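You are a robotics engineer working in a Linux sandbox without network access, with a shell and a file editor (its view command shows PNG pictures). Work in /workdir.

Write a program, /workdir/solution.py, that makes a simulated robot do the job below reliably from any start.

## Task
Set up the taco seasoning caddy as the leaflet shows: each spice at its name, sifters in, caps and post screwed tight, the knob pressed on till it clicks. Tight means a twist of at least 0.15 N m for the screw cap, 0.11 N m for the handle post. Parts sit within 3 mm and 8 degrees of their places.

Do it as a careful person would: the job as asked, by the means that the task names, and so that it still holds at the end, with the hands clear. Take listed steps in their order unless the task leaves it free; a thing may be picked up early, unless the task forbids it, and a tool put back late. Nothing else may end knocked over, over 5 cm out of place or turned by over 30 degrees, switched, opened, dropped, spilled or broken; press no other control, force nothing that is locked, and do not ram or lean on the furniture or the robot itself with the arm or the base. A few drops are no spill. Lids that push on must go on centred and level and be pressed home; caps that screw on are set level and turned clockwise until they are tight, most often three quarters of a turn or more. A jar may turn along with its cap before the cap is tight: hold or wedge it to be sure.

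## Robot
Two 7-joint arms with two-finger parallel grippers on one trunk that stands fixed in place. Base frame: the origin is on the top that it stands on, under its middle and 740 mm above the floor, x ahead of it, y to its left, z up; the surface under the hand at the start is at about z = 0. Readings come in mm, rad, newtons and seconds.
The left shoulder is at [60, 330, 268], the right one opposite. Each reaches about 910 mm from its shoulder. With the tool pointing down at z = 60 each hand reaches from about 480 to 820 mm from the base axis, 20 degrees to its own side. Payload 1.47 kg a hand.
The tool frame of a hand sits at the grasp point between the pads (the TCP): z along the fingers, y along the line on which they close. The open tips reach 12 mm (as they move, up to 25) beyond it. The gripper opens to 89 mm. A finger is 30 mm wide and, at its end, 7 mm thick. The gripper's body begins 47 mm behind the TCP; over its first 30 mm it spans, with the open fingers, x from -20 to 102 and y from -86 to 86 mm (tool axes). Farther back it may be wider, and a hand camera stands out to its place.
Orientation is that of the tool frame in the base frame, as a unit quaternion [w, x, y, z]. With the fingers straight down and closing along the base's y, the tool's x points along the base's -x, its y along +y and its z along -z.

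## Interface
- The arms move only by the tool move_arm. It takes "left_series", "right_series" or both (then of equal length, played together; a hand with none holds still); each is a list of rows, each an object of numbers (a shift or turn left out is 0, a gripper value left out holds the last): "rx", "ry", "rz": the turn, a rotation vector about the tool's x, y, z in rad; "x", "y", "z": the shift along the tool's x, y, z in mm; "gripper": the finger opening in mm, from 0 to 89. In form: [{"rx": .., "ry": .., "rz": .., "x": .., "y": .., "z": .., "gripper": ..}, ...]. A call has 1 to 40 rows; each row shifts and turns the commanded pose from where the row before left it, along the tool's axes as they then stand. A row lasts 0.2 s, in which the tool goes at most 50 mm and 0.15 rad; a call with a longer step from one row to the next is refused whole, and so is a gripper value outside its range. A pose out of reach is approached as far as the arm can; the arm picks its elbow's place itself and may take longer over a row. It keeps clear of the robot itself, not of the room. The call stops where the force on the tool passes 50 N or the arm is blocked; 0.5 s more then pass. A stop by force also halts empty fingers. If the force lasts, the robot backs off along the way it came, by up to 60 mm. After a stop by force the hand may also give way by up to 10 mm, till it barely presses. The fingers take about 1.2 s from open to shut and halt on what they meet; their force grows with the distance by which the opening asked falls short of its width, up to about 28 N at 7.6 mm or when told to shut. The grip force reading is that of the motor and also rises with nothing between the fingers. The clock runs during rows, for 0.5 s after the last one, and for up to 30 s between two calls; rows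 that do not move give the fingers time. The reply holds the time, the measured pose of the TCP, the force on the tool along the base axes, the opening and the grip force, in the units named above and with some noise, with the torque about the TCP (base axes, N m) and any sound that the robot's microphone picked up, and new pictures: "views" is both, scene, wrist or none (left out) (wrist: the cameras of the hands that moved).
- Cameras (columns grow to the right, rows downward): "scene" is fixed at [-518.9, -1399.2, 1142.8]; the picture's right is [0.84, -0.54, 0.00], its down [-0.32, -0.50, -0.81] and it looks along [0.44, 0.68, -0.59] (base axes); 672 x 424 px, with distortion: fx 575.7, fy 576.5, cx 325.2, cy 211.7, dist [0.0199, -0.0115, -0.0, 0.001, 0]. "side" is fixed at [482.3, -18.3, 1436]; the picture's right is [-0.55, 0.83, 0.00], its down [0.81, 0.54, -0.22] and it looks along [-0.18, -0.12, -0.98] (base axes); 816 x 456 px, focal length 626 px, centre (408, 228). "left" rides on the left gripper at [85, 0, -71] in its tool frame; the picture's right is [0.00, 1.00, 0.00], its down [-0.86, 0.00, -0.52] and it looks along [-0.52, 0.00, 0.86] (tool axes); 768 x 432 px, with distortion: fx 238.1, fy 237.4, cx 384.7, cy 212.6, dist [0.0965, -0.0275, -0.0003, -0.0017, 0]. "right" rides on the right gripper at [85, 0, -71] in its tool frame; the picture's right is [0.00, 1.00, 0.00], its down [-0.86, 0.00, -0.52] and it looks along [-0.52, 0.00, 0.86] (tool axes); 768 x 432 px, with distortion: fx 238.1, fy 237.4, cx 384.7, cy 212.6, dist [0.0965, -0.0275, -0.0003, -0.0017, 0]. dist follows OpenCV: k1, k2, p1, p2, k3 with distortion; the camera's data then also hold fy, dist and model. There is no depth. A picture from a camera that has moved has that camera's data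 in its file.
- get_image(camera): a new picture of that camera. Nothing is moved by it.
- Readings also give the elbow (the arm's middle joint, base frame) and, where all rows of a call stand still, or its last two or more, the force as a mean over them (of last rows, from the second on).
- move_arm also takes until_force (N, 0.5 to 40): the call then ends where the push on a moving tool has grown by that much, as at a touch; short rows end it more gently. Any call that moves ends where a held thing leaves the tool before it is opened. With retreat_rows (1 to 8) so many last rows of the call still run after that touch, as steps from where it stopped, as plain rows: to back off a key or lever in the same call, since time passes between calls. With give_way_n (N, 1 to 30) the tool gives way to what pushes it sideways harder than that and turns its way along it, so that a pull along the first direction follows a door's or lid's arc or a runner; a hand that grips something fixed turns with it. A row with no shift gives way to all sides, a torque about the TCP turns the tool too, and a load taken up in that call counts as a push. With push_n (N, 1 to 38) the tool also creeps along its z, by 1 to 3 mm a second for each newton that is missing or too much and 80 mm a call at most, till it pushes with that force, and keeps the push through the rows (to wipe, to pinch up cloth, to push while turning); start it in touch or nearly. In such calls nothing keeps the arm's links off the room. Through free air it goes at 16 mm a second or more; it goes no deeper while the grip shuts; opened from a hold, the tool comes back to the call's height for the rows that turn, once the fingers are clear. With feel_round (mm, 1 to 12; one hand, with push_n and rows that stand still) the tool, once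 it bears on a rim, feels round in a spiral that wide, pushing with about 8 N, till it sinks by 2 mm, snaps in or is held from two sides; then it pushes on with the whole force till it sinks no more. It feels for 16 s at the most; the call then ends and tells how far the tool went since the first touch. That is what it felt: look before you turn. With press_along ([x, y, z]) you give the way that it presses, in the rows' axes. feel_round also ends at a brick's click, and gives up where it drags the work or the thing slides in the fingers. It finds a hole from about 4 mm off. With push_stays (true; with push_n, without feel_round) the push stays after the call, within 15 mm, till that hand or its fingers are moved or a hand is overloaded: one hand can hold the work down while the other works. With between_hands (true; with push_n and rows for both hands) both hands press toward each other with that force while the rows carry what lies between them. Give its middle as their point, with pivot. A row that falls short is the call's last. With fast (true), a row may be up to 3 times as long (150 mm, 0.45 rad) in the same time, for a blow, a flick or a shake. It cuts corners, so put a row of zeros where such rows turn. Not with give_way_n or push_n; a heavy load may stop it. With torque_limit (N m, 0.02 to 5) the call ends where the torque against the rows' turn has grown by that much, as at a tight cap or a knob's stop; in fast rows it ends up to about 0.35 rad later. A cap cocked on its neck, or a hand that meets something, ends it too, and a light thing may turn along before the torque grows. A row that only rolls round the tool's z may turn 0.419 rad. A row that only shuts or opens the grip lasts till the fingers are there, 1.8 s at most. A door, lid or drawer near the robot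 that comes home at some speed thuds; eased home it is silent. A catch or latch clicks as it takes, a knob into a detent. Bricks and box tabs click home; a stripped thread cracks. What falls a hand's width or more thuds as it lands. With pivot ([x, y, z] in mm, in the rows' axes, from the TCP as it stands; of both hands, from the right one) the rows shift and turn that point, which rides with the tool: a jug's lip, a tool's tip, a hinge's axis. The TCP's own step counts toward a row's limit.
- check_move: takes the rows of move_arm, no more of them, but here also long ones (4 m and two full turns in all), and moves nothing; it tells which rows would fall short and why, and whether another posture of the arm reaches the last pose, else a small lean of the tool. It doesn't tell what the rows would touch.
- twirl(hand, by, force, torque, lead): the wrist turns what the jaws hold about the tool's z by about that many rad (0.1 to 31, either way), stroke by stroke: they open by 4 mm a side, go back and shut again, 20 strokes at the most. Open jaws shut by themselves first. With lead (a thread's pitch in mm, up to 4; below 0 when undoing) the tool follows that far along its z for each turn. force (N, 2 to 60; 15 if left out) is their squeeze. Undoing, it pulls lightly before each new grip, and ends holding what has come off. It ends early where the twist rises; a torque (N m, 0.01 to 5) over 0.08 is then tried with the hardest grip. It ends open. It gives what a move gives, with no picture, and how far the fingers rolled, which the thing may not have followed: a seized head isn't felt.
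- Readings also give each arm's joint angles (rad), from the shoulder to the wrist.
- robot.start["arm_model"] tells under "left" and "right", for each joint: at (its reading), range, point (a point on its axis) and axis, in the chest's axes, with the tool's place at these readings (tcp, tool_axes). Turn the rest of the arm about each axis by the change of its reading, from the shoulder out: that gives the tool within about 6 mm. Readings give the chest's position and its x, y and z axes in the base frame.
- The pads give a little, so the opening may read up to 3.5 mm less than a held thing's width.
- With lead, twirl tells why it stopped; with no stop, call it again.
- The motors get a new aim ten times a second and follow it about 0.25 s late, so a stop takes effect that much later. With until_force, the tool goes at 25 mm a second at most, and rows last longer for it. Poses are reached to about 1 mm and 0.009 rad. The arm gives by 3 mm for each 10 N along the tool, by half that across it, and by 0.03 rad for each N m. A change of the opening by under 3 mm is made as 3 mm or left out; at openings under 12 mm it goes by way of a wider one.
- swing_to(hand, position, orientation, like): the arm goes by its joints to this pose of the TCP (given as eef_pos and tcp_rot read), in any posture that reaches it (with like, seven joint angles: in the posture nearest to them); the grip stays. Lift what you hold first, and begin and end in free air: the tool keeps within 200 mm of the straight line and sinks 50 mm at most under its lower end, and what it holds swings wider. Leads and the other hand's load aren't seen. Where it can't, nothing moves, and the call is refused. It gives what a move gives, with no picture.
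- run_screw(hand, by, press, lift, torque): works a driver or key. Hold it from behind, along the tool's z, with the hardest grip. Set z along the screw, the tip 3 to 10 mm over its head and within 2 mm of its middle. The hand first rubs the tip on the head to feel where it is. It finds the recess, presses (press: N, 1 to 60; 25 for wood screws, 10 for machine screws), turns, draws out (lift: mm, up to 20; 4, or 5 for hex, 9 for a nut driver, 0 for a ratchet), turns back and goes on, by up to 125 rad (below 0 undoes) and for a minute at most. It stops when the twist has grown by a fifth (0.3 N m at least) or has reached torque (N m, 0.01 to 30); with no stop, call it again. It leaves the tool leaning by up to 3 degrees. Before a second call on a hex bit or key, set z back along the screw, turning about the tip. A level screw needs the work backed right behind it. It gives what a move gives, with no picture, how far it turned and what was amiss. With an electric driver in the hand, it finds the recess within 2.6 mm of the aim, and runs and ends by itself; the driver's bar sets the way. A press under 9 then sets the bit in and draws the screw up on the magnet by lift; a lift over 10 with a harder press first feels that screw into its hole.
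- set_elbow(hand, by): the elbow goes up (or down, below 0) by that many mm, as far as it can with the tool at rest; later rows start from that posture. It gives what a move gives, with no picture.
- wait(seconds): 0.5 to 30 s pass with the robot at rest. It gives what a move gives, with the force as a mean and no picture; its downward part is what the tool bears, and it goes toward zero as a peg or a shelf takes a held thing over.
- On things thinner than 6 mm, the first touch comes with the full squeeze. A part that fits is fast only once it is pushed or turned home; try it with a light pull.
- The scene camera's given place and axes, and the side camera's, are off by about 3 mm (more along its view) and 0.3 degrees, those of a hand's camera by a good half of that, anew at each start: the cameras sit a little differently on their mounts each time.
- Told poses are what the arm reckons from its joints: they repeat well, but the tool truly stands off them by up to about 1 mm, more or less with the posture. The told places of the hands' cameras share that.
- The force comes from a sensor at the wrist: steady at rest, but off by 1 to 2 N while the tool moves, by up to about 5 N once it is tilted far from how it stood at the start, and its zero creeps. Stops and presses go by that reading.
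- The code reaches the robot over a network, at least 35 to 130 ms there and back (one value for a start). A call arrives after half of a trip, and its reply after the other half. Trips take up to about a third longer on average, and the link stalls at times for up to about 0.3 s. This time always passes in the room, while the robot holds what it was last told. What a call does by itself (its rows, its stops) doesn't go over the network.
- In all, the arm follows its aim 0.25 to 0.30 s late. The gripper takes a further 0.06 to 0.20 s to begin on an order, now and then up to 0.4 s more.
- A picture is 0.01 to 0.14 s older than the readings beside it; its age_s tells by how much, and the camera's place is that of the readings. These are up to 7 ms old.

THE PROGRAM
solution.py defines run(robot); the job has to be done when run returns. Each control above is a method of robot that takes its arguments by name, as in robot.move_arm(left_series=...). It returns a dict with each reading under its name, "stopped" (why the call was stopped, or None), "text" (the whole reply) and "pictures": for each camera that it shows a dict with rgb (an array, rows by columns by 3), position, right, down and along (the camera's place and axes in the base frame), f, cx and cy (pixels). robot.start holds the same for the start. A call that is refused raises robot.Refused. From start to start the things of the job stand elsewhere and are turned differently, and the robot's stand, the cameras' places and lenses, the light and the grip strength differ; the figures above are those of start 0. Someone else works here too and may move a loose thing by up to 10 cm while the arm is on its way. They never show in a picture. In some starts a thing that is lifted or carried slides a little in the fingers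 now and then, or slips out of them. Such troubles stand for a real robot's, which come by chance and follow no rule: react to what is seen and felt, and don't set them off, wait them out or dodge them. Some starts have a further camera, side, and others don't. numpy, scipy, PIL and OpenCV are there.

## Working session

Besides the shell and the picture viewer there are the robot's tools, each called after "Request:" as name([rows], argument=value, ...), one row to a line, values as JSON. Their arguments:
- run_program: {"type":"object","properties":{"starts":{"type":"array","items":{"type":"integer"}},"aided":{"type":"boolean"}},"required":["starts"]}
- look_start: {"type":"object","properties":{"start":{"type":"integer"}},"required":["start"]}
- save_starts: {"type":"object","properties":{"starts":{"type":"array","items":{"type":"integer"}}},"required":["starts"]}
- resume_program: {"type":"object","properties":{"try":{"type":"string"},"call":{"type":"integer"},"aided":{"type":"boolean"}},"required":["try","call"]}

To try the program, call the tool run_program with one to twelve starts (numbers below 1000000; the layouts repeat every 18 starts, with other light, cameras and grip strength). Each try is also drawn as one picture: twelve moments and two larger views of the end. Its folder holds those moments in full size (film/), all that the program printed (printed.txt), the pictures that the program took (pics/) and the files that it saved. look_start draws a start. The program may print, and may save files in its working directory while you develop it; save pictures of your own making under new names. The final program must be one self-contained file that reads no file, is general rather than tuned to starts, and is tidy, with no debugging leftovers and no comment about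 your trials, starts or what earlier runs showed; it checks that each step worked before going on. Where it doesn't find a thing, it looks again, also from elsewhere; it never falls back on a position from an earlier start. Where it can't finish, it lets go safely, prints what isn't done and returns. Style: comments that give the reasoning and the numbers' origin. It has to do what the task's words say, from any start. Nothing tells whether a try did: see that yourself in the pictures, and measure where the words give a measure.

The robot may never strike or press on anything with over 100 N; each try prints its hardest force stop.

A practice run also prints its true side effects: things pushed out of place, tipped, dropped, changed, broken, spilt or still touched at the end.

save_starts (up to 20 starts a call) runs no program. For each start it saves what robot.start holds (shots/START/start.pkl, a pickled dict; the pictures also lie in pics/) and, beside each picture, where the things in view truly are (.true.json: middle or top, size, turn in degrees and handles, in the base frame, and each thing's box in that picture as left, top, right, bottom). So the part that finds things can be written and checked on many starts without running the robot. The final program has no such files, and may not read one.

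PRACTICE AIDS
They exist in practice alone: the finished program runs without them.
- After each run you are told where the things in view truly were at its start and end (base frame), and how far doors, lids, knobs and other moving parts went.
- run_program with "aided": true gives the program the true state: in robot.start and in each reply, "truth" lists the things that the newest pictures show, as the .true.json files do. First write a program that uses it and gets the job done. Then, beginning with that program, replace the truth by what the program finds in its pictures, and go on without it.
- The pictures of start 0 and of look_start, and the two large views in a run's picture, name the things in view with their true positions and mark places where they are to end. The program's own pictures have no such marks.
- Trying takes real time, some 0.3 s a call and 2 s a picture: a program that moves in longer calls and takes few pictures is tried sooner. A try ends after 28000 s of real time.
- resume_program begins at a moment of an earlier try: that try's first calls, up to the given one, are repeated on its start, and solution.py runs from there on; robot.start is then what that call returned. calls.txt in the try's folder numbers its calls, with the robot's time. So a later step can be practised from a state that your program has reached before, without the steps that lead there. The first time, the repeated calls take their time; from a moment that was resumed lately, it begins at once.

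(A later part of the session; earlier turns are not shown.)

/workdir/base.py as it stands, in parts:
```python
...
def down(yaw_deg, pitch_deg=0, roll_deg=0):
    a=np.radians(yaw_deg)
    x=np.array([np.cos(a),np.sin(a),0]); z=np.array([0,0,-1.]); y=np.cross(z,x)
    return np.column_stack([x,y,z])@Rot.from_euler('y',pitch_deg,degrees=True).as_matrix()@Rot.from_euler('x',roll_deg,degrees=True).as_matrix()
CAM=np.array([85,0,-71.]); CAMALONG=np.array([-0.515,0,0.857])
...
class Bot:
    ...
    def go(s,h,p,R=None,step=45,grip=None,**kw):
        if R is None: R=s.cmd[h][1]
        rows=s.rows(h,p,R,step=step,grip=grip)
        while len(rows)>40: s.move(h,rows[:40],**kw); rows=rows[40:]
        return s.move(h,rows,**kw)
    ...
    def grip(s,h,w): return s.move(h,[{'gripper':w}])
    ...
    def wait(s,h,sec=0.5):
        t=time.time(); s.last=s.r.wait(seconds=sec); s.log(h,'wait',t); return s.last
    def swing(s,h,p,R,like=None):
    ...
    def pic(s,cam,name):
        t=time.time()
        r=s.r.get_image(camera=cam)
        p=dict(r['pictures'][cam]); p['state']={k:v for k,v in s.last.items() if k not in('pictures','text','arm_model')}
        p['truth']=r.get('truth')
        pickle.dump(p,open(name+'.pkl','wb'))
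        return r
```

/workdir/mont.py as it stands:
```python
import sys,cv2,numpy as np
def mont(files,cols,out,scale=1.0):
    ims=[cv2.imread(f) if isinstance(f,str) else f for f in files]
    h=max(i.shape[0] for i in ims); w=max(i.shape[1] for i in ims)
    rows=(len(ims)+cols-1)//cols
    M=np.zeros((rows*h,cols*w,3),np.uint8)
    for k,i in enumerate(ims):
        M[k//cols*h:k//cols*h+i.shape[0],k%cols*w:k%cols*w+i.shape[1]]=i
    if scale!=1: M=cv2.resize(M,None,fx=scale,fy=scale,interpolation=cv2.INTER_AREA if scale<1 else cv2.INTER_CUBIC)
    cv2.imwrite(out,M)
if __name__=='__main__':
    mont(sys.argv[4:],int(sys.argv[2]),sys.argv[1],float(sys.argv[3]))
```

```bash
cd /workdir; cat > pk.py <<'E'
import sys,pickle,cv2,numpy as np
from mont import mont
# usage: pk.py out cols scale file[:x0,y0,x1,y1] ...
ims=[]
for a in sys.argv[4:]:
    f,*c=a.split(':')
    im=cv2.imread(f) if f.endswith('png') else pickle.load(open(f,'rb'))['rgb'][:,:,::-1]
    if c:
        x0,y0,x1,y1=map(int,c[0].split(',')); im=im[y0:y1,x0:x1]
    ims.append(im)
mont(ims,int(sys.argv[2]),sys.argv[1],float(sys.argv[3]))
E
d=runs/003_start6; cut -c1-220 $d/printed.txt | head -30; python3 pk.py tmp/m1.png 4 1.2 $d/caddy{0,1,2,3,4,5,6,7}.pkl:184,30,584,400;  python3 pk.py tmp/m2.png 3 2.2 $d/{sifter,cap}_{hand,side,under}.pkl:264,90,504,330
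```

```text
[1.5s] t=1.8 right n=5  pos=[379.7, -330.5, 299.5] yaw=169.9 e=[-0.3 -0.5 -0.5] [ 0.2 -0.  -0.1] F=[0.0, -0.2, -0.3] T=[0.04, 0.01, 0.0] w=88.8 gf=0.1 st=None 
[ 3.86277600e+02 -4.44272461e-15  1.75320501e+02] [-5.15038075e-01  6.30739730e-17 -8.57167301e-01]
[2.2s] t=4.3 left n=5  pos=[386.9, 0.6, 176.4] yaw=-179.7 e=[0.6 0.6 1.1] [ 0.1 -0.1  0.2] F=[0.6, -0.3, -0.5] T=[0.04, 0.12, -0.02] w=88.8 gf=0.0 st=None 
[3.30967052e+02 2.33086383e-15 1.78361199e+02] [-1.90808995e-01  2.33673625e-17 -9.81627183e-01]
[1.0s] t=5.6 left n=3  pos=[331.2, 0.3, 178.7] yaw=179.7 e=[0.2 0.3 0.3] [-0.3  0.1 -0.2] F=[0.6, 0.0, -0.2] T=[0.01, 0.08, 0.0] w=88.8 gf=0.0 st=None 
[346.55956933  -4.10014562 140.78035371] [-0.12264966 -0.14616817 -0.98162718]
[2.4s] t=8.5 left n=7  pos=[345.9, -3.5, 140.6] yaw=-129.9 e=[-0.7  0.6 -0.2] [0.1 0.2 0. ] F=[0.4, 0.4, 0.2] T=[-0.05, 0.05, 0.0] w=88.8 gf=0.1 st=None 
[350.          -5.35235998 140.78035371] [-3.50510438e-17 -1.90808995e-01 -9.81627183e-01]
[1.4s] t=10.2 left n=5  pos=[349.2, -5.6, 140.8] yaw=-89.8 e=[-0.8 -0.2  0. ] [-0.   0.   0.2] F=[0.3, 0.5, 0.2] T=[-0.07, 0.04, -0.02] w=88.8 gf=0.1 st=None 
[339.90679294  12.02861578 139.8748563 ] [ 0.23035448 -0.27452578 -0.93358043]
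[1.6s] t=12.2 left n=6  pos=[338.7, 12.1, 139.9] yaw=-50.1 e=[-1.2  0.1  0. ] [ 0.1 -0.  -0. ] F=[0.1, 1.1, 0.0] T=[-0.14, 0.03, -0.04] w=88.8 gf=0.1 st=None 
[3.08245719e+02 5.11342471e-15 1.13063097e+02] [ 2.41921896e-01 -2.96268875e-17 -9.70295726e-01]
[3.5s] t=16.3 left n=17  pos=[307.8, 0.5, 113.0] yaw=179.9 e=[-0.4  0.5 -0.1] [ 0.2 -0.  -0.1] F=[-0.1, 0.3, 0.3] T=[-0.05, 0.0, -0.02] w=88.8 gf=0.2 st=None 
[2.68263740e+02 1.00098050e-14 1.09082688e+02] [ 4.84809620e-01 -5.93720550e-17 -8.74619707e-01]
low
[1.0s] t=17.4 left n=2  pos=[267.7, -0.0, 108.9] yaw=-179.9 e=[-0.6 -0.  -0.2] [-0.2  0.  -0.1] F=[-0.7, 0.2, -0.3] T=[-0.02, -0.1, -0.02] w=88.8 gf=0.0 st=None 
[ 3.77859324e+02 -3.41178317e-15  7.09502019e+01] [-3.58367950e-01  4.38874162e-17 -9.33580426e-01]
low
[1.9s] t=19.7 left n=7  pos=[377.7, -0.3, 70.4] yaw=-179.9 e=[-0.2 -0.3 -0.6] [-0.1  0.1  0.1] F=[0.4, 0.1, -0.2] T=[-0.02, 0.06, 0.01] w=88.8 gf=0.1 st=None 
[1.4s] t=21.6 left n=6  pos=[329.9, 100.7, 299.4] yaw=-159.9 e=[-0.1  0.7 -0.6] [-0.5 -0.1  0.1] F=[0.0, 0.1, 0.2] T=[-0.01, 0.0, -0.01] w=88.8 gf=0.1 st=None 
1.0
[4.1s] t=26.3 left swing q=[0.463, -0.574, 0.106, 2.393, 1.14, 0.984, 1.627] pos=[329.8, -20.6, 408.7] yaw=90.2 e=[-0.2  0.  -0.4] [0.1 0.1 0. ] F=[1.4, 0.4, 0.0] T=[-0.06, 0.12, -0.19] w=88.8 gf=0.1 st=None 
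[2.0s] t=28.2 right n=6  pos=[297.8, -203.4, 119.9] yaw=150.0 e=[-1.2 -0.4 -0.1] [-0.3  0.2 -0. ] F=[-0.2, -0.4, 0.0] T=[0.07, -0.04, 0.0] w=62.0 gf=0.0 st=None 
[1.0s] t=29.2 right n=2  pos=[298.8, -203.2, 33.9] yaw=149.9 e=[-0.2 -0.2 -0.1] [-0.1  0.1 -0.1] F=[-0.1, 0.1, 0.1] T=[-0.01, -0.02, 0.0] w=62.0 gf=0.0 st=None 
[2.5s] t=30.7 right n=1  pos=[298.5, -203.5, 33.9] yaw=150.0 e=[-0.5 -0.5 -0.1] [-0.1  0.1 -0. ] F=[-0.2, -0.2, 0.9] T=[0.0, -0.02, 0.0] w=34.0 gf=27.9 st=None 
[2.9s] t=32.2 right n=4  pos=[299.1, -203.4, 200.1] yaw=150.0 e=[ 0.1 -0.4  0.1] [-0.1  0.1 -0. ] F=[-0.1, -0.3, -0.3] T=[0.03, -0.02, 0.01] w=34.0 gf=28.0 st=None 
[2.5s] t=34.1 right n=5  pos=[329.4, -59.7, 345.3] yaw=-179.9 e=[-0.6  0.3  0.3] [-0.2 -0.   0.1] F=[-0.3, 0.1, -0.2] T=[-0.01, -0.04, 0.0] w=34.0 gf=27.4 st=None 
[3.2s] t=36.5 right n=8  pos=[330.3, -60.1, 329.5] yaw=-179.7 e=[ 0.3 -0.1 -0.5] [-0.1 -0.   0.3] F=[-1.0, -0.1, -0.2] T=[0.03, -0.08, -0.13] w=34.0 gf=28.1 st=None 
[3.7s] t=39.0 right n=9  pos=[299.2, -203.4, 200.0] yaw=150.3 e=[ 0.2 -0.4 -0. ] [-0.   0.   0.3] F=[0.0, 0.1, -0.1] T=[-0.03, 0.0, 0.0] w=34.0 gf=27.9 st=None 
[2.4s] t=40.4 right n=4  pos=[298.5, -203.5, 36.0] yaw=149.9 e=[-0.5 -0.5 -0. ] [-0.3  0.1 -0.1] F=[-0.6, 0.2, -0.2] T=[-0.03, -0.08, 0.0] w=34.0 gf=28.4 st=None 
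```

View /workdir/tmp/m1.png

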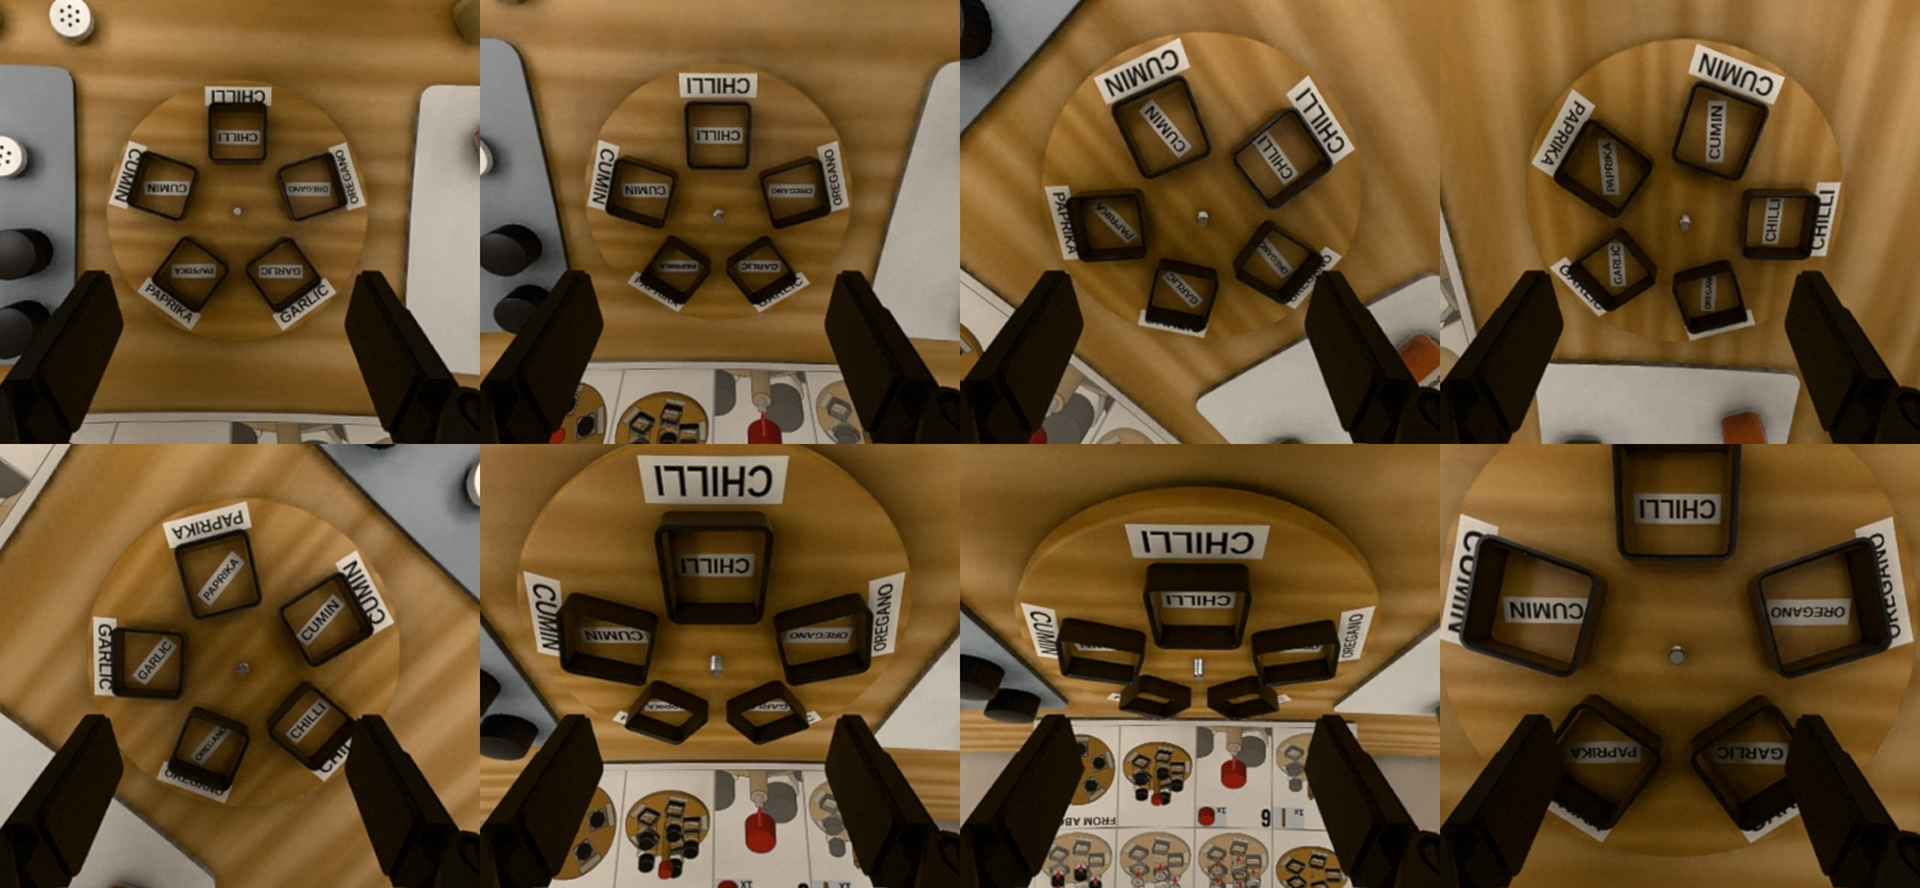

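View /workdir/tmp/m2.png

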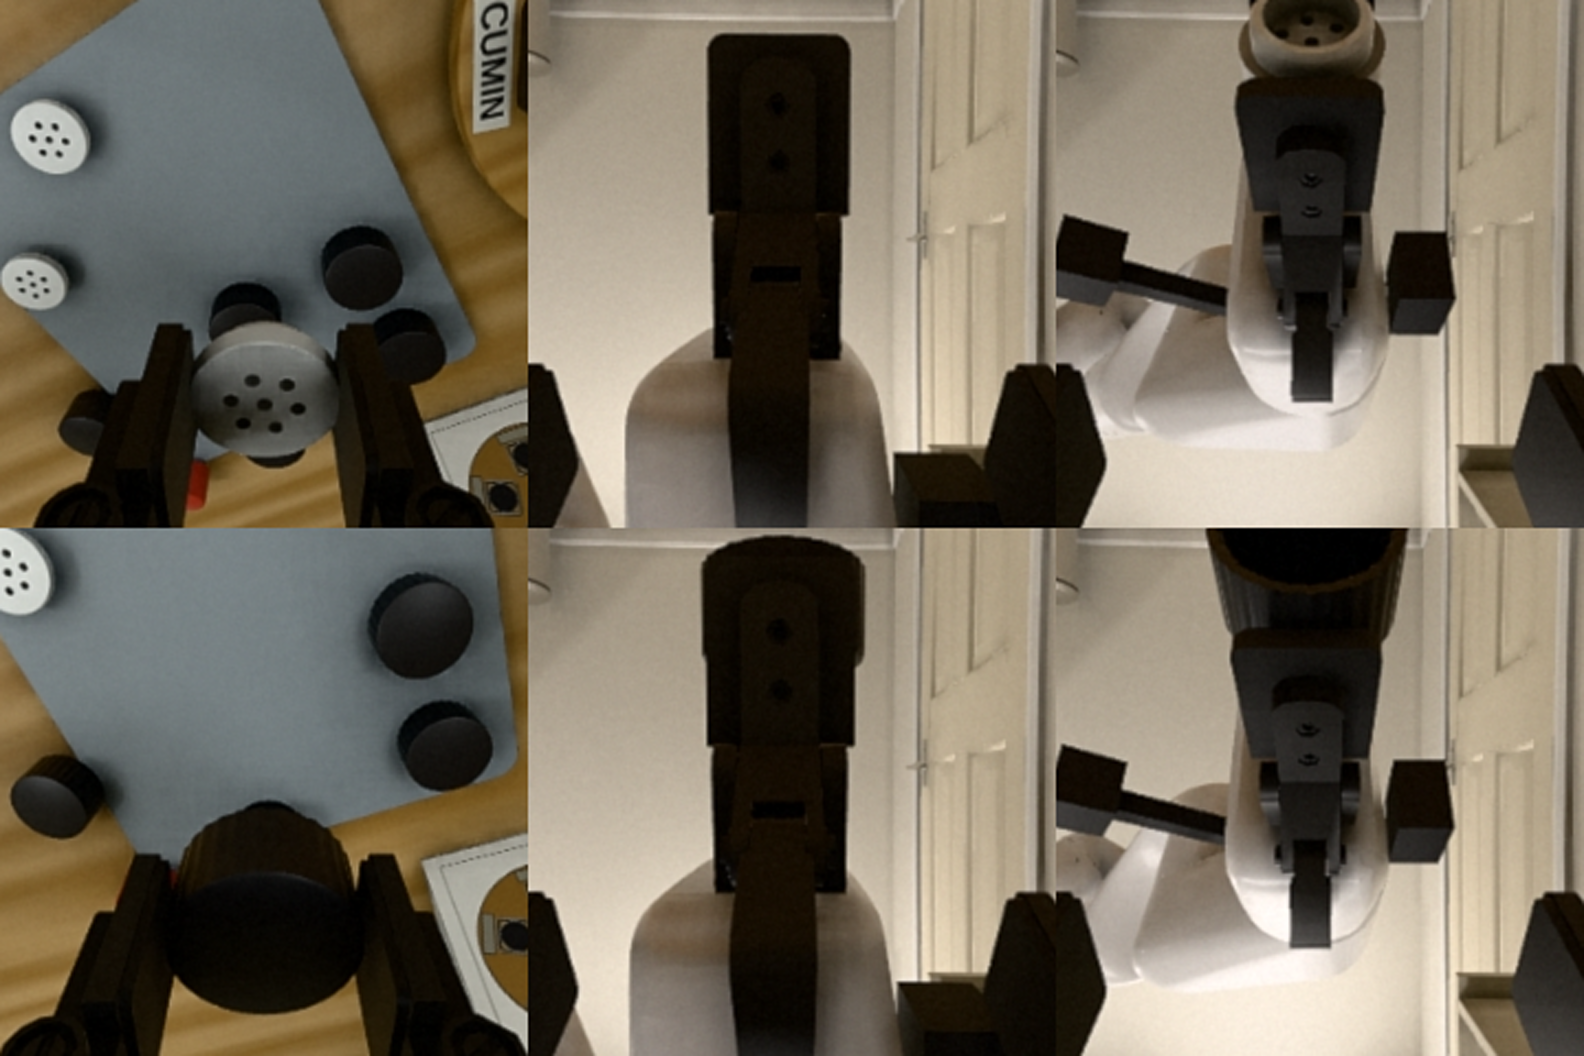

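```bash
cd /workdir; cat > geo.py <<'E'
import numpy as np, cv2, pickle
from scipy.spatial.transform import Rotation as Rot
class View:
    def __init__(s,p):
        s.rgb=p['rgb']; s.c=np.array(p['position'],float)
        s.R=np.array([p['right'],p['down'],p['along']],float)
        u,_,vt=np.linalg.svd(s.R); s.R=u@vt
        s.fx=p['f']; s.fy=p.get('fy',p['f']); s.cx=p['cx']; s.cy=p['cy']
        s.d=np.array(p.get('dist',[0]*5),float); s.state=p.get('state'); s.truth=p.get('truth')
    def proj(s,P):
        q=(np.asarray(P,float)-s.c)@s.R.T
        x=q[...,0]/q[...,2]; y=q[...,1]/q[...,2]
        k1,k2,p1,p2,k3=s.d; r2=x*x+y*y; g=1+r2*(k1+r2*(k2+r2*k3))
        return np.stack([s.fx*(x*g+2*p1*x*y+p2*(r2+2*x*x))+s.cx, s.fy*(y*g+p1*(r2+2*y*y)+2*p2*x*y)+s.cy],-1)
    def ray(s,uv):
        uv=np.asarray(uv,float); xd=(uv[...,0]-s.cx)/s.fx; yd=(uv[...,1]-s.cy)/s.fy
        x,y=xd.copy(),yd.copy(); k1,k2,p1,p2,k3=s.d
        for _ in range(15):
            r2=x*x+y*y; g=1+r2*(k1+r2*(k2+r2*k3))
            x,y=(xd-2*p1*x*y-p2*(r2+2*x*x))/g,(yd-p1*(r2+2*y*y)-2*p2*x*y)/g
        d=np.stack([x,y,np.ones_like(x)],-1)@s.R
        return d/np.linalg.norm(d,axis=-1,keepdims=True)
    def hit(s,uv,z):
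        d=s.ray(uv); return s.c+d*((z-s.c[2])/d[...,2])[...,None]
    def plan(s,x0,x1,y0,y1,z,res):
        # rows: x decreasing, cols: y decreasing (as seen from robot)
        X,Y=np.meshgrid(np.arange(x1,x0,-res),np.arange(y1,y0,-res),indexing='ij')
        uv=s.proj(np.stack([X,Y,np.full_like(X,z,dtype=float)],-1)).astype(np.float32)
        return cv2.remap(s.rgb,uv[...,0],uv[...,1],cv2.INTER_CUBIC)
def load(f): return View(pickle.load(open(f,'rb')))
def tri(views,uvs):
    A=np.zeros((3,3)); b=np.zeros(3)
    for v,uv in zip(views,uvs):
        d=v.ray(uv); M=np.eye(3)-np.outer(d,d); A+=M; b+=M@v.c
    return np.linalg.solve(A,b)
E
python3 - <<'E'
from geo import *
from mont import mont
V=[load(f'runs/003_start6/caddy{k}.pkl') for k in range(8)]
for z in range(0,45,3):
    P=[v.plan(235,465,-115,115,z,1.0).astype(float).mean(2) for v in (V[0],V[2],V[4],V[5])]
    print(z,np.round([np.corrcoef(P[0].ravel(),p.ravel())[0,1] for p in P[1:]],3))
ims=[v.plan(225,475,-125,125,20,0.3125)[:,:,::-1] for v in (V[0],V[5])]
mont(ims,2,'tmp/m1.png')
E
```

```text
0 [0.269 0.351 0.115]
3 [0.296 0.36  0.139]
6 [0.328 0.372 0.17 ]
9 [0.36  0.384 0.221]
12 [0.392 0.394 0.274]
15 [0.427 0.399 0.337]
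18 [0.465 0.405 0.415]
21 [0.516 0.409 0.548]
24 [0.581 0.406 0.564]
27 [0.625 0.4   0.565]
30 [0.619 0.399 0.592]
33 [0.584 0.397 0.586]
36 [0.551 0.393 0.544]
39 [0.522 0.385 0.482]
42 [0.491 0.375 0.389]
```

View /workdir/tmp/m1.png

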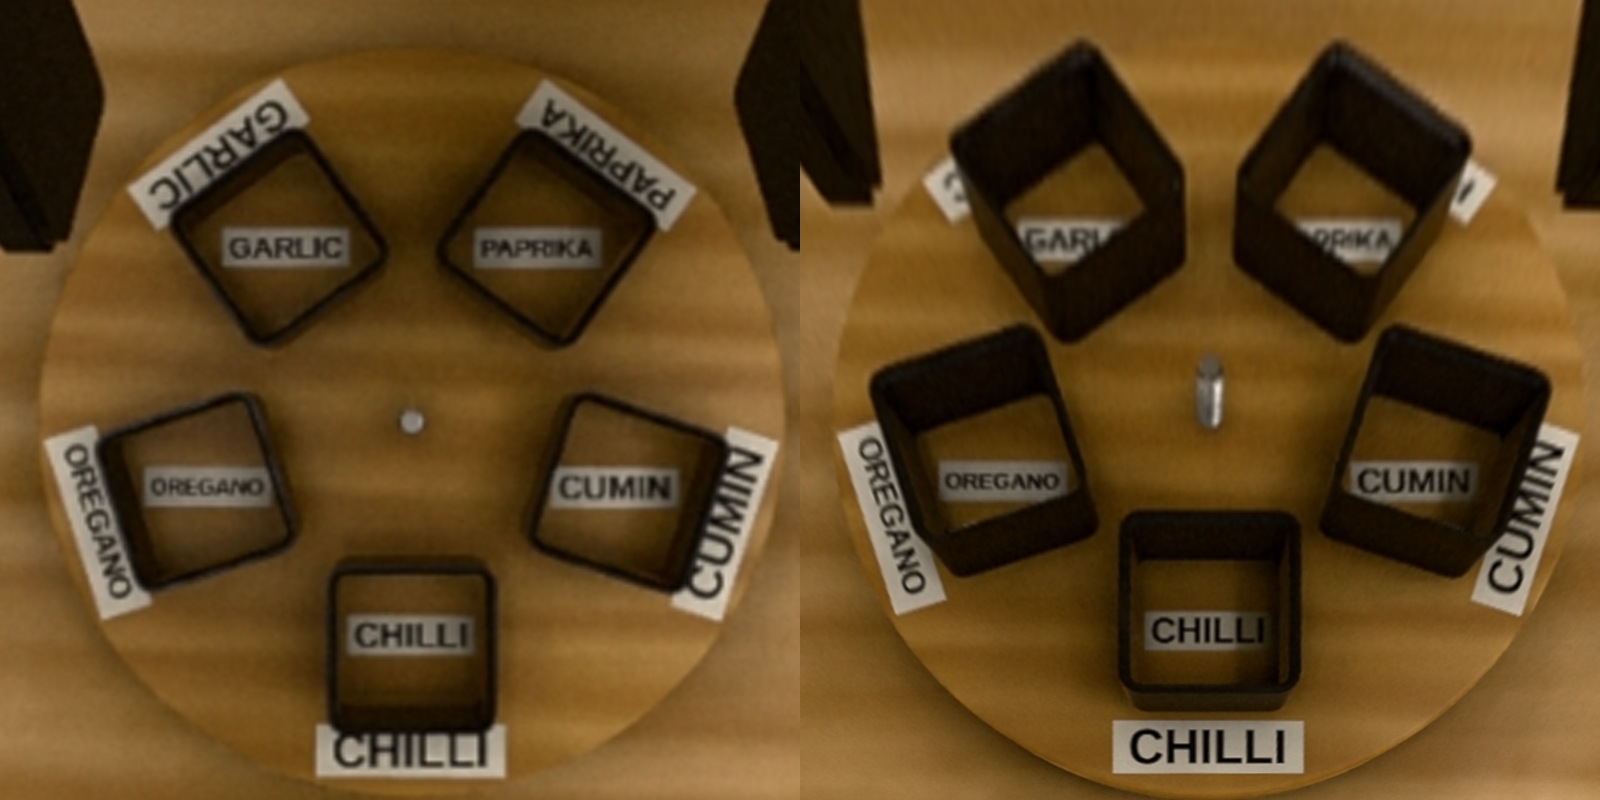

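```bash
cd /workdir; cat > fit0.py <<'E'
from geo import *
from scipy.optimize import least_squares
from scipy.ndimage import map_coordinates, gaussian_filter1d
from mont import mont
import copy
def rsq(h,r,n=6,m=2):
    pts=[];nr=[]
    for k in range(4):
        a=k*np.pi/2; c,s=np.cos(a),np.sin(a); Q=np.array([[c,-s],[s,c]])
        for t in np.linspace(-1,1,n): pts.append(Q@[h,t*(h-r)*0.9]); nr.append(Q@[1,0])
        for b in (np.arange(m)+.5)/m*np.pi/2:
            d=np.array([np.cos(b),np.sin(b)]); pts.append(Q@((h-r)+r*d)); nr.append(Q@d)
    return np.array(pts),np.array(nr)
names='x y z yaw Rp hin hout H rin rout cx cy cz rx ry rz bias'.split()
def corrected(v,x):
    w=copy.copy(v); dR=Rot.from_rotvec(np.radians(x[13:16])).as_matrix()
    w.c=v.c+v.R.T@x[10:13]; w.R=dR@v.R; return w
def model(x):
    P=[];N=[];kind=[];other=[]
    for k in range(5):
        a=np.radians(x[3]+72*k); Q=np.array([[np.cos(a),-np.sin(a)],[np.sin(a),np.cos(a)]])
        for j,(h,r,sg) in enumerate(((x[6],x[9],1),(x[5],x[8],-1))):
            p,n=rsq(h,r); p=(p+[x[4],0])@Q.T+x[:2]; n=sg*n@Q.T
            for top in (0,1):
                P.append(np.c_[p,np.full(len(p),x[2]+top*x[7])]); N.append(np.c_[n,np.zeros(len(n))]); kind+= [(k,j,top)]*len(p)
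    return np.vstack(P),np.vstack(N),np.array(kind)
def measure(v,x,rng):
    P,N,kind=model(x)
    front=((v.c-P)*N).sum(1)>0
    use=np.where(kind[:,2]==1,~front,front)
    uv=v.proj(P); T=np.cross([0,0,1],N); t=v.proj(P+0.1*T)-uv; n=np.c_[-t[:,1],t[:,0]]; n/=np.linalg.norm(n,axis=1,keepdims=True)
    n*=np.sign(((v.proj(P+0.1*N)-uv)*n).sum(1))[:,None]
    g=v.rgb.astype(float).mean(2)
    s=np.arange(-rng-3,rng+3.01,0.25)
    pp=uv[:,None]+s[None,:,None]*n[:,None]
    prof=map_coordinates(g,[pp[...,1],pp[...,0]],order=1,mode='nearest')
    d=gaussian_filter1d(prof,2.5,axis=1,order=1)*4
    d[:,np.abs(s)>rng]=-1
    i=np.clip(d.argmax(1),1,len(s)-2); r=np.arange(len(i))
    a,b,c=d[r,i-1],d[r,i],d[r,i+1]
    off=s[i]+0.25*0.5*(a-c)/(a-2*b+c-1e-9)
    use&=(b>8)&(a>0)&(c>0)&(prof[r,np.maximum(i-7,0)]<45)&(prof[r,np.minimum(i+7,len(s)-1)]<130)&(uv[:,0]>5)&(uv[:,0]<763)&(uv[:,1]>5)&(uv[:,1]<427)
    return use,uv+off[:,None]*n,n
if __name__=='__main__':
  V=[load(f'runs/003_start6/caddy{k}.pkl') for k in range(8)]
  x=np.array([346,-2,23,180,68,22,25,20,3,6,0,0,0,0,0,0,0.])
  for rng in (6,5,4,3,2,1.5,1.5):
    M=[measure(corrected(v,x),x,rng) for v in V]
    def res(x):
        P=model(x)[0]
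        out=[((corrected(v,x).proj(P[u])-q[u])*n[u]).sum(1)+x[16] for v,(u,q,n) in zip(V,M)]
        return np.concatenate(out+[x[10:13]/1.7*0.3,x[13:16]/0.2*0.3])
    r=least_squares(res,x,loss='cauchy',f_scale=0.3*rng/1.5); x=r.x
    print(rng,len(r.fun),np.median(np.abs(r.fun)).round(3),dict(zip(names,x.round(2).tolist())))
  ims=[]
  for k in (0,5,7):
    v=V[k];u,q,n=M[k]; im=cv2.resize(v.rgb[:,:,::-1],None,fx=2,fy=2,interpolation=cv2.INTER_CUBIC)
    for p in corrected(v,x).proj(model(x)[0][u]): cv2.circle(im,tuple(((p*2+.5)*16).astype(int)),16,(0,255,0),-1,cv2.LINE_AA,4)
    ims.append(im[100:760,420:1120])
  mont(ims,3,'tmp/m1.png')
  # per view caddy pose
  for v,(u,q,n) in zip(V,M):
    def res(y):
        xx=x.copy(); xx[:4]=y
        return ((corrected(v,xx).proj(model(xx)[0][u])-q[u])*n[u]).sum(1)+x[16]
    r=least_squares(res,x[:4],loss='cauchy',f_scale=0.3); print((r.x-x[:4]).round(2),u.sum(),np.median(np.abs(r.fun)).round(3))
E
python3 fit0.py
```

```text
6 1364 0.408 {'x': 344.0, 'y': -0.2, 'z': 20.99, 'yaw': 179.8, 'Rp': 66.02, 'hin': 21.56, 'hout': 24.84, 'H': 17.2, 'rin': 5.09, 'rout': 7.53, 'cx': 2.19, 'cy': -1.03, 'cz': 2.21, 'rx': 0.34, 'ry': -0.13, 'rz': -0.06, 'bias': -0.62}
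5 1648 0.364 {'x': 344.02, 'y': -0.11, 'z': 21.06, 'yaw': 179.8, 'Rp': 65.85, 'hin': 21.79, 'hout': 24.69, 'H': 16.09, 'rin': 4.73, 'rout': 6.54, 'cx': 2.42, 'cy': -1.0, 'cz': 2.96, 'rx': 0.31, 'ry': -0.08, 'rz': -0.05, 'bias': -0.26}
4 1624 0.347 {'x': 344.01, 'y': -0.11, 'z': 21.14, 'yaw': 179.78, 'Rp': 65.96, 'hin': 21.82, 'hout': 24.73, 'H': 16.08, 'rin': 4.42, 'rout': 6.47, 'cx': 2.54, 'cy': -0.98, 'cz': 2.53, 'rx': 0.31, 'ry': -0.05, 'rz': -0.06, 'bias': -0.25}
3 1610 0.325 {'x': 344.01, 'y': -0.1, 'z': 21.18, 'yaw': 179.8, 'Rp': 65.97, 'hin': 21.86, 'hout': 24.72, 'H': 16.03, 'rin': 4.23, 'rout': 6.48, 'cx': 2.59, 'cy': -1.0, 'cz': 2.54, 'rx': 0.32, 'ry': -0.03, 'rz': -0.03, 'bias': -0.21}
2 1581 0.303 {'x': 344.0, 'y': -0.07, 'z': 21.26, 'yaw': 179.8, 'Rp': 66.05, 'hin': 21.87, 'hout': 24.74, 'H': 16.04, 'rin': 4.16, 'rout': 6.54, 'cx': 2.67, 'cy': -0.98, 'cz': 2.21, 'rx': 0.33, 'ry': -0.01, 'rz': -0.02, 'bias': -0.18}
1.5 1522 0.273 {'x': 344.03, 'y': -0.04, 'z': 21.41, 'yaw': 179.89, 'Rp': 65.94, 'hin': 21.79, 'hout': 24.71, 'H': 16.07, 'rin': 3.99, 'rout': 6.53, 'cx': 2.48, 'cy': -0.83, 'cz': 2.42, 'rx': 0.31, 'ry': -0.06, 'rz': 0.07, 'bias': -0.2}
1.5 1508 0.267 {'x': 344.03, 'y': -0.02, 'z': 21.44, 'yaw': 179.94, 'Rp': 65.88, 'hin': 21.73, 'hout': 24.71, 'H': 16.11, 'rin': 3.87, 'rout': 6.54, 'cx': 2.38, 'cy': -0.77, 'cz': 2.58, 'rx': 0.3, 'ry': -0.08, 'rz': 0.11, 'bias': -0.23}
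[ 0.23 -0.66 -0.79  0.03] 201 0.185
[-0.15  0.17  0.    0.  ] 215 0.16
[-0.04 -0.19 -0.22  0.03] 177 0.128
[-0.1   0.06 -0.26 -0.08] 185 0.111
[ 0.02  0.28 -0.34 -0.01] 186 0.176
[-0.12  0.11  0.35  0.08] 218 0.118
[-0.29  0.49  0.13 -0.02] 195 0.141
[ 0.3  -0.36 -0.25  0.09] 125 0.222
```

View /workdir/tmp/m1.png

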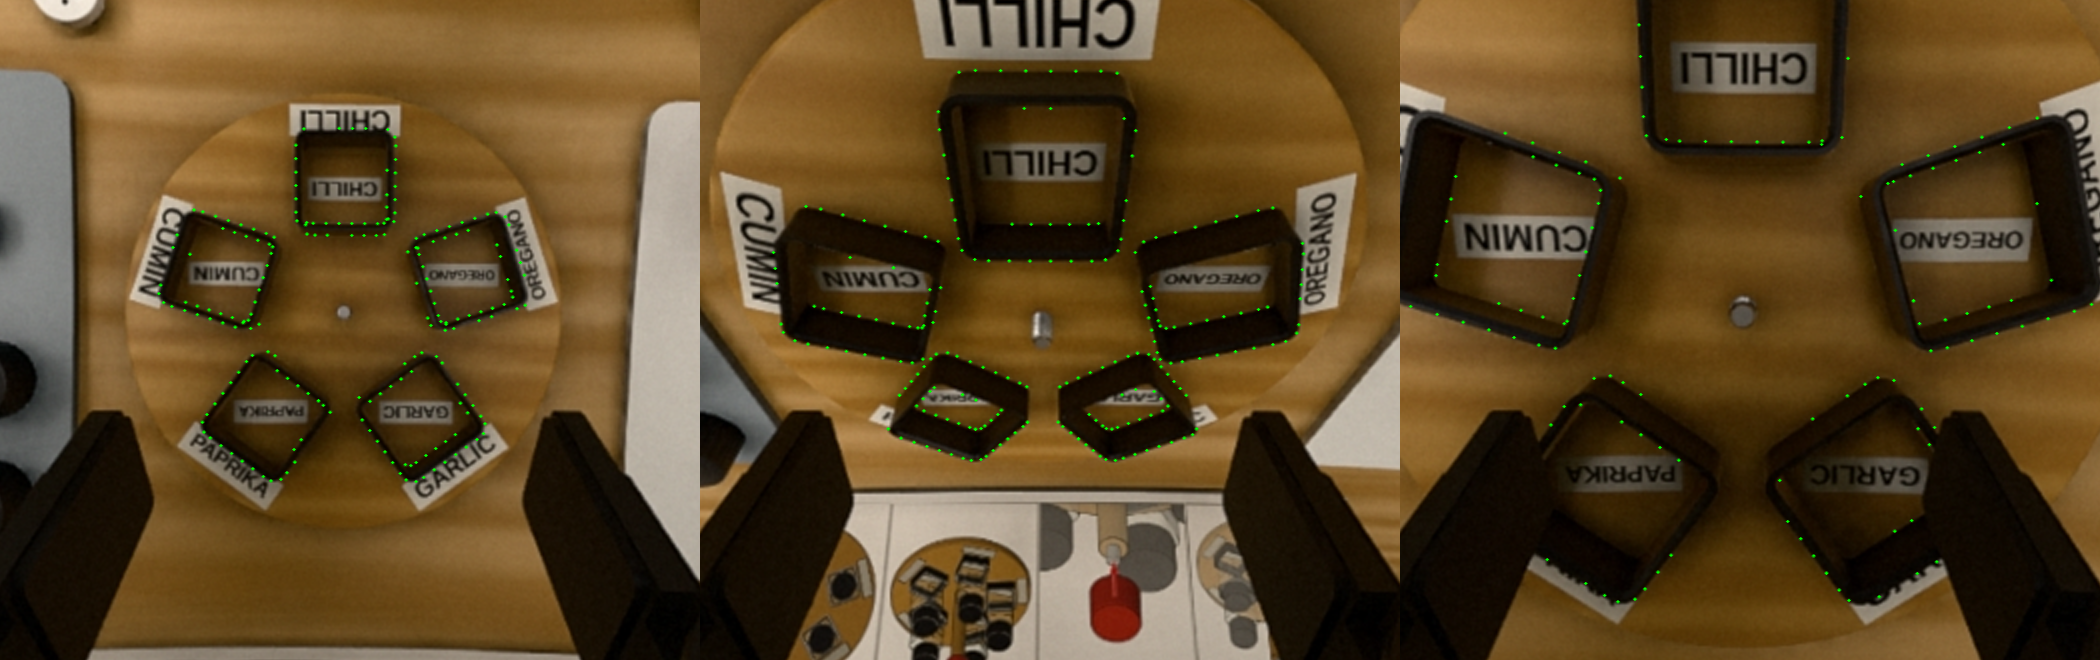

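```bash
cd /workdir
cat > exp.py <<'E'
def run(robot):
    b=Bot(robot)
    P=np.array([330,60,300.])
    Rr=down(270,-59)
    pr=P-Rr@(CAM+np.array([-0.42,0,0.9])*170)
    b.go('left',[300,235,250],down(199),grip=65)
    b.go('right',[330,-150,350],down(180))
    b.swing('right',pr,Rr)
    b.go('left',[282,235,150],down(199)); b.pic('left','jar_above')
    b.go('left',[282,235,69]); b.pic('left','jar_around')
    b.grip('left',0)
    b.go('left',[282,235,250]); b.pic('left','jar_hand')
    b.go('left',P+[0,0,40],down(270)); b.pic('right','jar_side')
    b.go('left',P+[0,0,-10],down(270)); b.pic('right','jar_side2')
    b.go('right',pr+[0,-150,0])
    C=np.array([344,0.]); a=np.radians(324); pk=C+66*np.array([np.cos(a),np.sin(a)])
    b.go('left',[*pk,130],down(324-90))
    b.go('left',[*pk,103]); b.pic('left','jar_pre')
    b.go('left',[*pk,78],step=5,until_force=6); print(b.last['text'])
    b.wait('left')
    b.pic('left','jar_in')
    b.grip('left',56)
    b.go('left',[*pk,150]); b.pic('left','jar_placed')
    # post
    b.go('left',[458,345,230],down(180),grip=50); b.pic('left','post_above')
    b.go('left',[458,345,135]); b.grip('left',0)
    b.go('left',[458,345,300]); b.pic('left','post_hand')
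    b.go('right',pr)
    b.go('left',P+[0,0,60],down(270)); b.pic('right','post_side')
    b.go('left',P+[0,0,0],down(270)); b.pic('right','post_side2')
    b.go('left',P+[0,60,70],down(270,-50)); b.pic('right','post_under')
    b.go('left',P+[0,60,70],down(270,50)); b.pic('right','post_under2')
    b.go('left',[458,345,300],down(180))
    b.go('left',[458,345,136]); b.grip('left',50); b.go('left',[458,345,300])
E
cat base.py exp.py > solution.py
```

```text
(no output)
```

Request:
run_program(starts=[6], aided=true)

```text
start 6: the program ran to its end; ended at 52 s after 43 calls; force stops 0; side effects: none; picture: runs/004_start6/film.png
truly, at the start (base frame, mm): chilli shaker middle [364.0, 345.0, 48.0], turned -85.0 degrees; cumin shaker middle [178.0, 339.0, 41.0], turned -46.0 degrees; paprika shaker middle [282.0, 235.0, 48.0], turned 19.0 degrees; garlic shaker middle [166.0, 219.0, 41.0], turned 124.0 degrees; oregano shaker middle [450.0, 272.0, 48.0], turned 87.0 degrees; sifter insert middle [299.0, -203.0, 14.0], turned 50.0 degrees; sifter insert middle [175.0, -147.0, 7.0], turned 120.0 degrees; sifter insert middle [242.0, -289.0, 14.0], turned -4.0 degrees; sifter insert middle [300.0, -353.0, 14.0], turned 89.0 degrees; sifter insert middle [174.0, -228.0, 7.0], turned -26.0 degrees; screw cap middle [383.0, -190.0, 19.0], turned -90.0 degrees; screw cap middle [383.0, -265.0, 19.0], turned -90.0 degrees; screw cap middle [407.0, -398.0, 15.0], turned 24.0 degrees; screw cap middle [448.0, -190.0, 19.0], turned -90.0 degrees; screw cap middle [474.0, -297.0, 19.0], turned -44.0 degrees; handle post middle [458.0, 345.0, 76.0], turned -93.0 degrees
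truly, at the end (base frame, mm): chilli shaker middle [364.0, 345.0, 48.0], turned -85.0 degrees; cumin shaker middle [178.0, 339.0, 41.0], turned -46.0 degrees; paprika shaker middle [398.0, -38.0, 63.0], turned 55.0 degrees; garlic shaker middle [166.0, 219.0, 41.0], turned 124.0 degrees; oregano shaker middle [450.0, 272.0, 48.0], turned 87.0 degrees; sifter insert middle [299.0, -203.0, 14.0], turned 50.0 degrees; sifter insert middle [175.0, -147.0, 7.0], turned 120.0 degrees; sifter insert middle [242.0, -289.0, 14.0], turned -4.0 degrees; sifter insert middle [300.0, -353.0, 14.0], turned 89.0 degrees; sifter insert middle [174.0, -228.0, 7.0], turned -26.0 degrees; screw cap middle [383.0, -190.0, 19.0], turned -90.0 degrees; screw cap middle [383.0, -265.0, 19.0], turned -90.0 degrees; screw cap middle [407.0, -398.0, 15.0], turned 24.0 degrees; screw cap middle [448.0, -190.0, 19.0], turned -90.0 degrees; screw cap middle [474.0, -297.0, 19.0], turned -44.0 degrees; handle post middle [459.0, 345.0, 76.0], turned -99.0 degrees
=[398.3, -41.4, 95.9] yaw=-125.8 e=[0.1 0.  0.1] [0. 0. 0.] F=[-0.1, 0.1, 0.1] T=[0.0, -0.02, -0.01] w=56.0 gf=0.0 st=None 
[0.9s] t=26.4 left n=2  pos=[397.2, -38.6, 149.6] yaw=-125.8 e=[-0.2  0.2 -0.4] [-0.1 -0.1 -0. ] F=[-0.2, -0.2, -0.1] T=[0.03, -0.02, -0.01] w=56.0 gf=0.0 st=None 
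[2.0s] t=29.0 left n=9  pos=[458.2, 346.2, 230.0] yaw=-180.0 e=[0.2 1.2 0. ] [-0.2 -0.1 -0. ] F=[-0.2, 0.1, 0.0] T=[-0.04, -0.03, -0.01] w=50.0 gf=0.1 st=None 
[1.2s] t=30.4 left n=3  pos=[457.8, 345.6, 134.5] yaw=180.0 e=[-0.2  0.6 -0.5] [-0.2  0.1 -0. ] F=[0.0, 0.2, -0.1] T=[-0.01, 0.01, 0.0] w=50.0 gf=0.0 st=None 
[1.7s] t=32.0 left n=1  pos=[458.1, 345.6, 135.4] yaw=180.0 e=[0.1 0.6 0.4] [-0.2  0.  -0. ] F=[0.2, 0.3, 0.0] T=[-0.03, 0.03, 0.0] w=22.0 gf=27.7 st=None 
[1.9s] t=33.4 left n=4  pos=[458.2, 344.7, 299.9] yaw=-180.0 e=[ 0.2 -0.3 -0.1] [-0.2 -0.1 -0. ] F=[0.1, -0.1, -0.1] T=[0.03, 0.02, 0.0] w=22.0 gf=28.4 st=None 
[1.8s] t=34.9 right n=4  pos=[329.3, -3.3, 352.7] yaw=-89.5 e=[-0.7 -0.  -1.2] [-0.2 -0.2  0.3] F=[-0.7, 0.1, -0.4] T=[0.04, -0.07, -0.09] w=88.8 gf=0.1 st=None 
[4.3s] t=38.0 left n=12  pos=[329.9, 59.6, 360.5] yaw=-89.8 e=[-0.1 -0.4  0.5] [-0.1  0.1  0.2] F=[0.0, 0.0, -0.4] T=[0.0, 0.02, 0.0] w=21.6 gf=27.4 st=None 
[1.7s] t=39.1 left n=2  pos=[332.0, 58.1, 310.2] yaw=-90.4 e=[ 2.  -1.9 10.2] [-3.2 -0.5 -0.4] F=[-1.9, 3.0, 13.7] T=[-1.56, 0.05, -0.21] w=21.6 gf=28.0 st=None 
[3.3s] t=41.2 left n=7  pos=[327.9, 104.6, 375.0] yaw=-90.4 e=[ -2.1 -15.4   5. ] [-9.  -0.  -0.5] F=[-2.4, -8.1, 29.2] T=[-4.03, 0.48, -0.02] w=21.6 gf=27.7 st=None ['left hand out of reach, approached as far as the arm can: row 7 (row 7: the arm would meet the other arm; short by 6.0 mm and 0.07 rad)']
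[5.3s] t=44.5 left n=12  pos=[330.0, 130.1, 355.6] yaw=-88.7 e=[ -0.   10.1 -14.4] [8.4 0.6 0.8] F=[1.1, 1.1, -0.4] T=[-0.12, 0.13, -0.12] w=21.6 gf=27.9 st=None 
[4.6s] t=47.8 left n=13  pos=[459.2, 345.1, 301.0] yaw=179.7 e=[1.2 0.1 1. ] [ 0.  -0.1 -0.3] F=[0.1, 0.6, -0.6] T=[-0.09, 0.0, -0.01] w=21.6 gf=27.8 st=None 
[2.7s] t=49.2 left n=4  pos=[459.3, 345.5, 137.2] yaw=179.9 e=[1.3 0.5 1.2] [-0.2  0.  -0.1] F=[-0.4, 0.1, 0.0] T=[-0.1, 0.09, 0.0] w=21.6 gf=27.7 st=None 
[1.8s] t=50.6 left n=1  pos=[459.1, 345.2, 136.7] yaw=179.9 e=[1.1 0.2 0.7] [-0.1 -0.1 -0.1] F=[0.0, 0.4, 0.2] T=[-0.06, 0.0, -0.01] w=49.6 gf=0.1 st=None 
[1.3s] t=52.1 left n=4  pos=[458.9, 345.2, 300.6] yaw=179.8 e=[0.9 0.2 0.6] [-0.1 -0.2 -0.2] F=[0.1, -0.1, 0.1] T=[0.0, 0.02, 0.0] w=49.6 gf=0.1 st=None
```

```bash
cd /workdir; d=runs/004_start6; cut -c1-250 $d/printed.txt | sed -n '10,16p;30,42p'; python3 pk.py tmp/m2.png 4 1.6 $d/jar_{above,around,hand,side,side2,pre,in,placed}.pkl:234,30,534,380 $d/post_{above,hand,side,under2}.pkl:234,0,534,350
```

```text
[1.8s] t=19.0 right n=4  pos=[330.0, -153.4, 353.6] yaw=-89.5 e=[ 0.  -0.1 -0.3] [ 0.1 -0.3  0. ] F=[-0.5, -0.2, -0.5] T=[0.06, -0.04, -0.07] w=88.8 gf=0.1 st=None 
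[2.5s] t=20.7 left n=5  pos=[394.2, -20.6, 106.4] yaw=-125.8 e=[ -3.2  18.2 -23.6] [4.5 0.9 0.3] F=[-0.1, 0.0, -0.4] T=[-0.02, -0.02, 0.0] w=42.0 gf=27.5 st=None 
[1.1s] t=21.5 left n=1  pos=[397.0, -38.9, 103.1] yaw=-125.8 e=[-0.4 -0.1  0.1] [ 0.1 -0.1 -0. ] F=[-0.1, -0.1, -0.8] T=[0.02, -0.02, 0.0] w=42.0 gf=27.4 st=None 
[1.9s] t=23.0 left n=5 {'until_force': 6} pos=[398.2, -41.4, 95.8] yaw=-125.8 e=[ 0.8 -2.6 17.8] [-0.4 -0.3 -0. ] F=[0.5, -0.5, -0.6] T=[-0.02, -0.02, 0.0] w=42.0 gf=27.8 st=stopped in row 4 (left hand): the force on the tool changed by as much as wa
t: 23.0
left_eef_pos: [398.2, -41.4, 95.8]
left_tcp_rot: [0.012, -0.456, 0.889, 0.034]
right_elbow: [-94.0, -359.8, 521.0]
left joints allow a turn about the tool's z of: [1.745, -5.061]
chest position: [0.1, -0.1, 268.0]
chest axes: [[1.0, 0.0, 0.0], [0.0, 1.0, 0.0], [0.0, 0.0, 1.0]]
stopped in row 4 (left hand): the force on the tool changed by as much as was asked; the commanded pose now lies on the row's line, as far along as the tool got
[1.4s] t=24.1 left wait pos=[398.2, -41.4, 95.8] yaw=-125.8 e=[0. 0. 0.] [0. 0. 0.] F=[0.1, -0.4, -0.9] T=[-0.01, -0.05, 0.0] w=42.0 gf=27.6 st=None 
[1.4s] t=25.4 left n=1  pos=[398.3, -41.4, 95.9] yaw=-125.8 e=[0.1 0.  0.1] [0. 0. 0.] F=[-0.1, 0.1, 0.1] T=[0.0, -0.02, -0.01] w=56.0 gf=0.0 st=None 
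[0.9s] t=26.4 left n=2  pos=[397.2, -38.6, 149.6] yaw=-125.8 e=[-0.2  0.2 -0.4] [-0.1 -0.1 -0. ] F=[-0.2, -0.2, -0.1] T=[0.03, -0.02, -0.01] w=56.0 gf=0.0 st=None 
[2.0s] t=29.0 left n=9  pos=[458.2, 346.2, 230.0] yaw=-180.0 e=[0.2 1.2 0. ] [-0.2 -0.1 -0. ] F=[-0.2, 0.1, 0.0] T=[-0.04, -0.03, -0.01] w=50.0 gf=0.1 st=None 
[1.2s] t=30.4 left n=3  pos=[457.8, 345.6, 134.5] yaw=180.0 e=[-0.2  0.6 -0.5] [-0.2  0.1 -0. ] F=[0.0, 0.2, -0.1] T=[-0.01, 0.01, 0.0] w=50.0 gf=0.0 st=None 
[1.7s] t=32.0 left n=1  pos=[458.1, 345.6, 135.4] yaw=180.0 e=[0.1 0.6 0.4] [-0.2  0.  -0. ] F=[0.2, 0.3, 0.0] T=[-0.03, 0.03, 0.0] w=22.0 gf=27.7 st=None 
[1.9s] t=33.4 left n=4  pos=[458.2, 344.7, 299.9] yaw=-180.0 e=[ 0.2 -0.3 -0.1] [-0.2 -0.1 -0. ] F=[0.1, -0.1, -0.1] T=[0.03, 0.02, 0.0] w=22.0 gf=28.4 st=None 
[1.8s] t=34.9 right n=4  pos=[329.3, -3.3, 352.7] yaw=-89.5 e=[-0.7 -0.  -1.2] [-0.2 -0.2  0.3] F=[-0.7, 0.1, -0.4] T=[0.04, -0.07, -0.09] w=88.8 gf=0.1 st=None 
```

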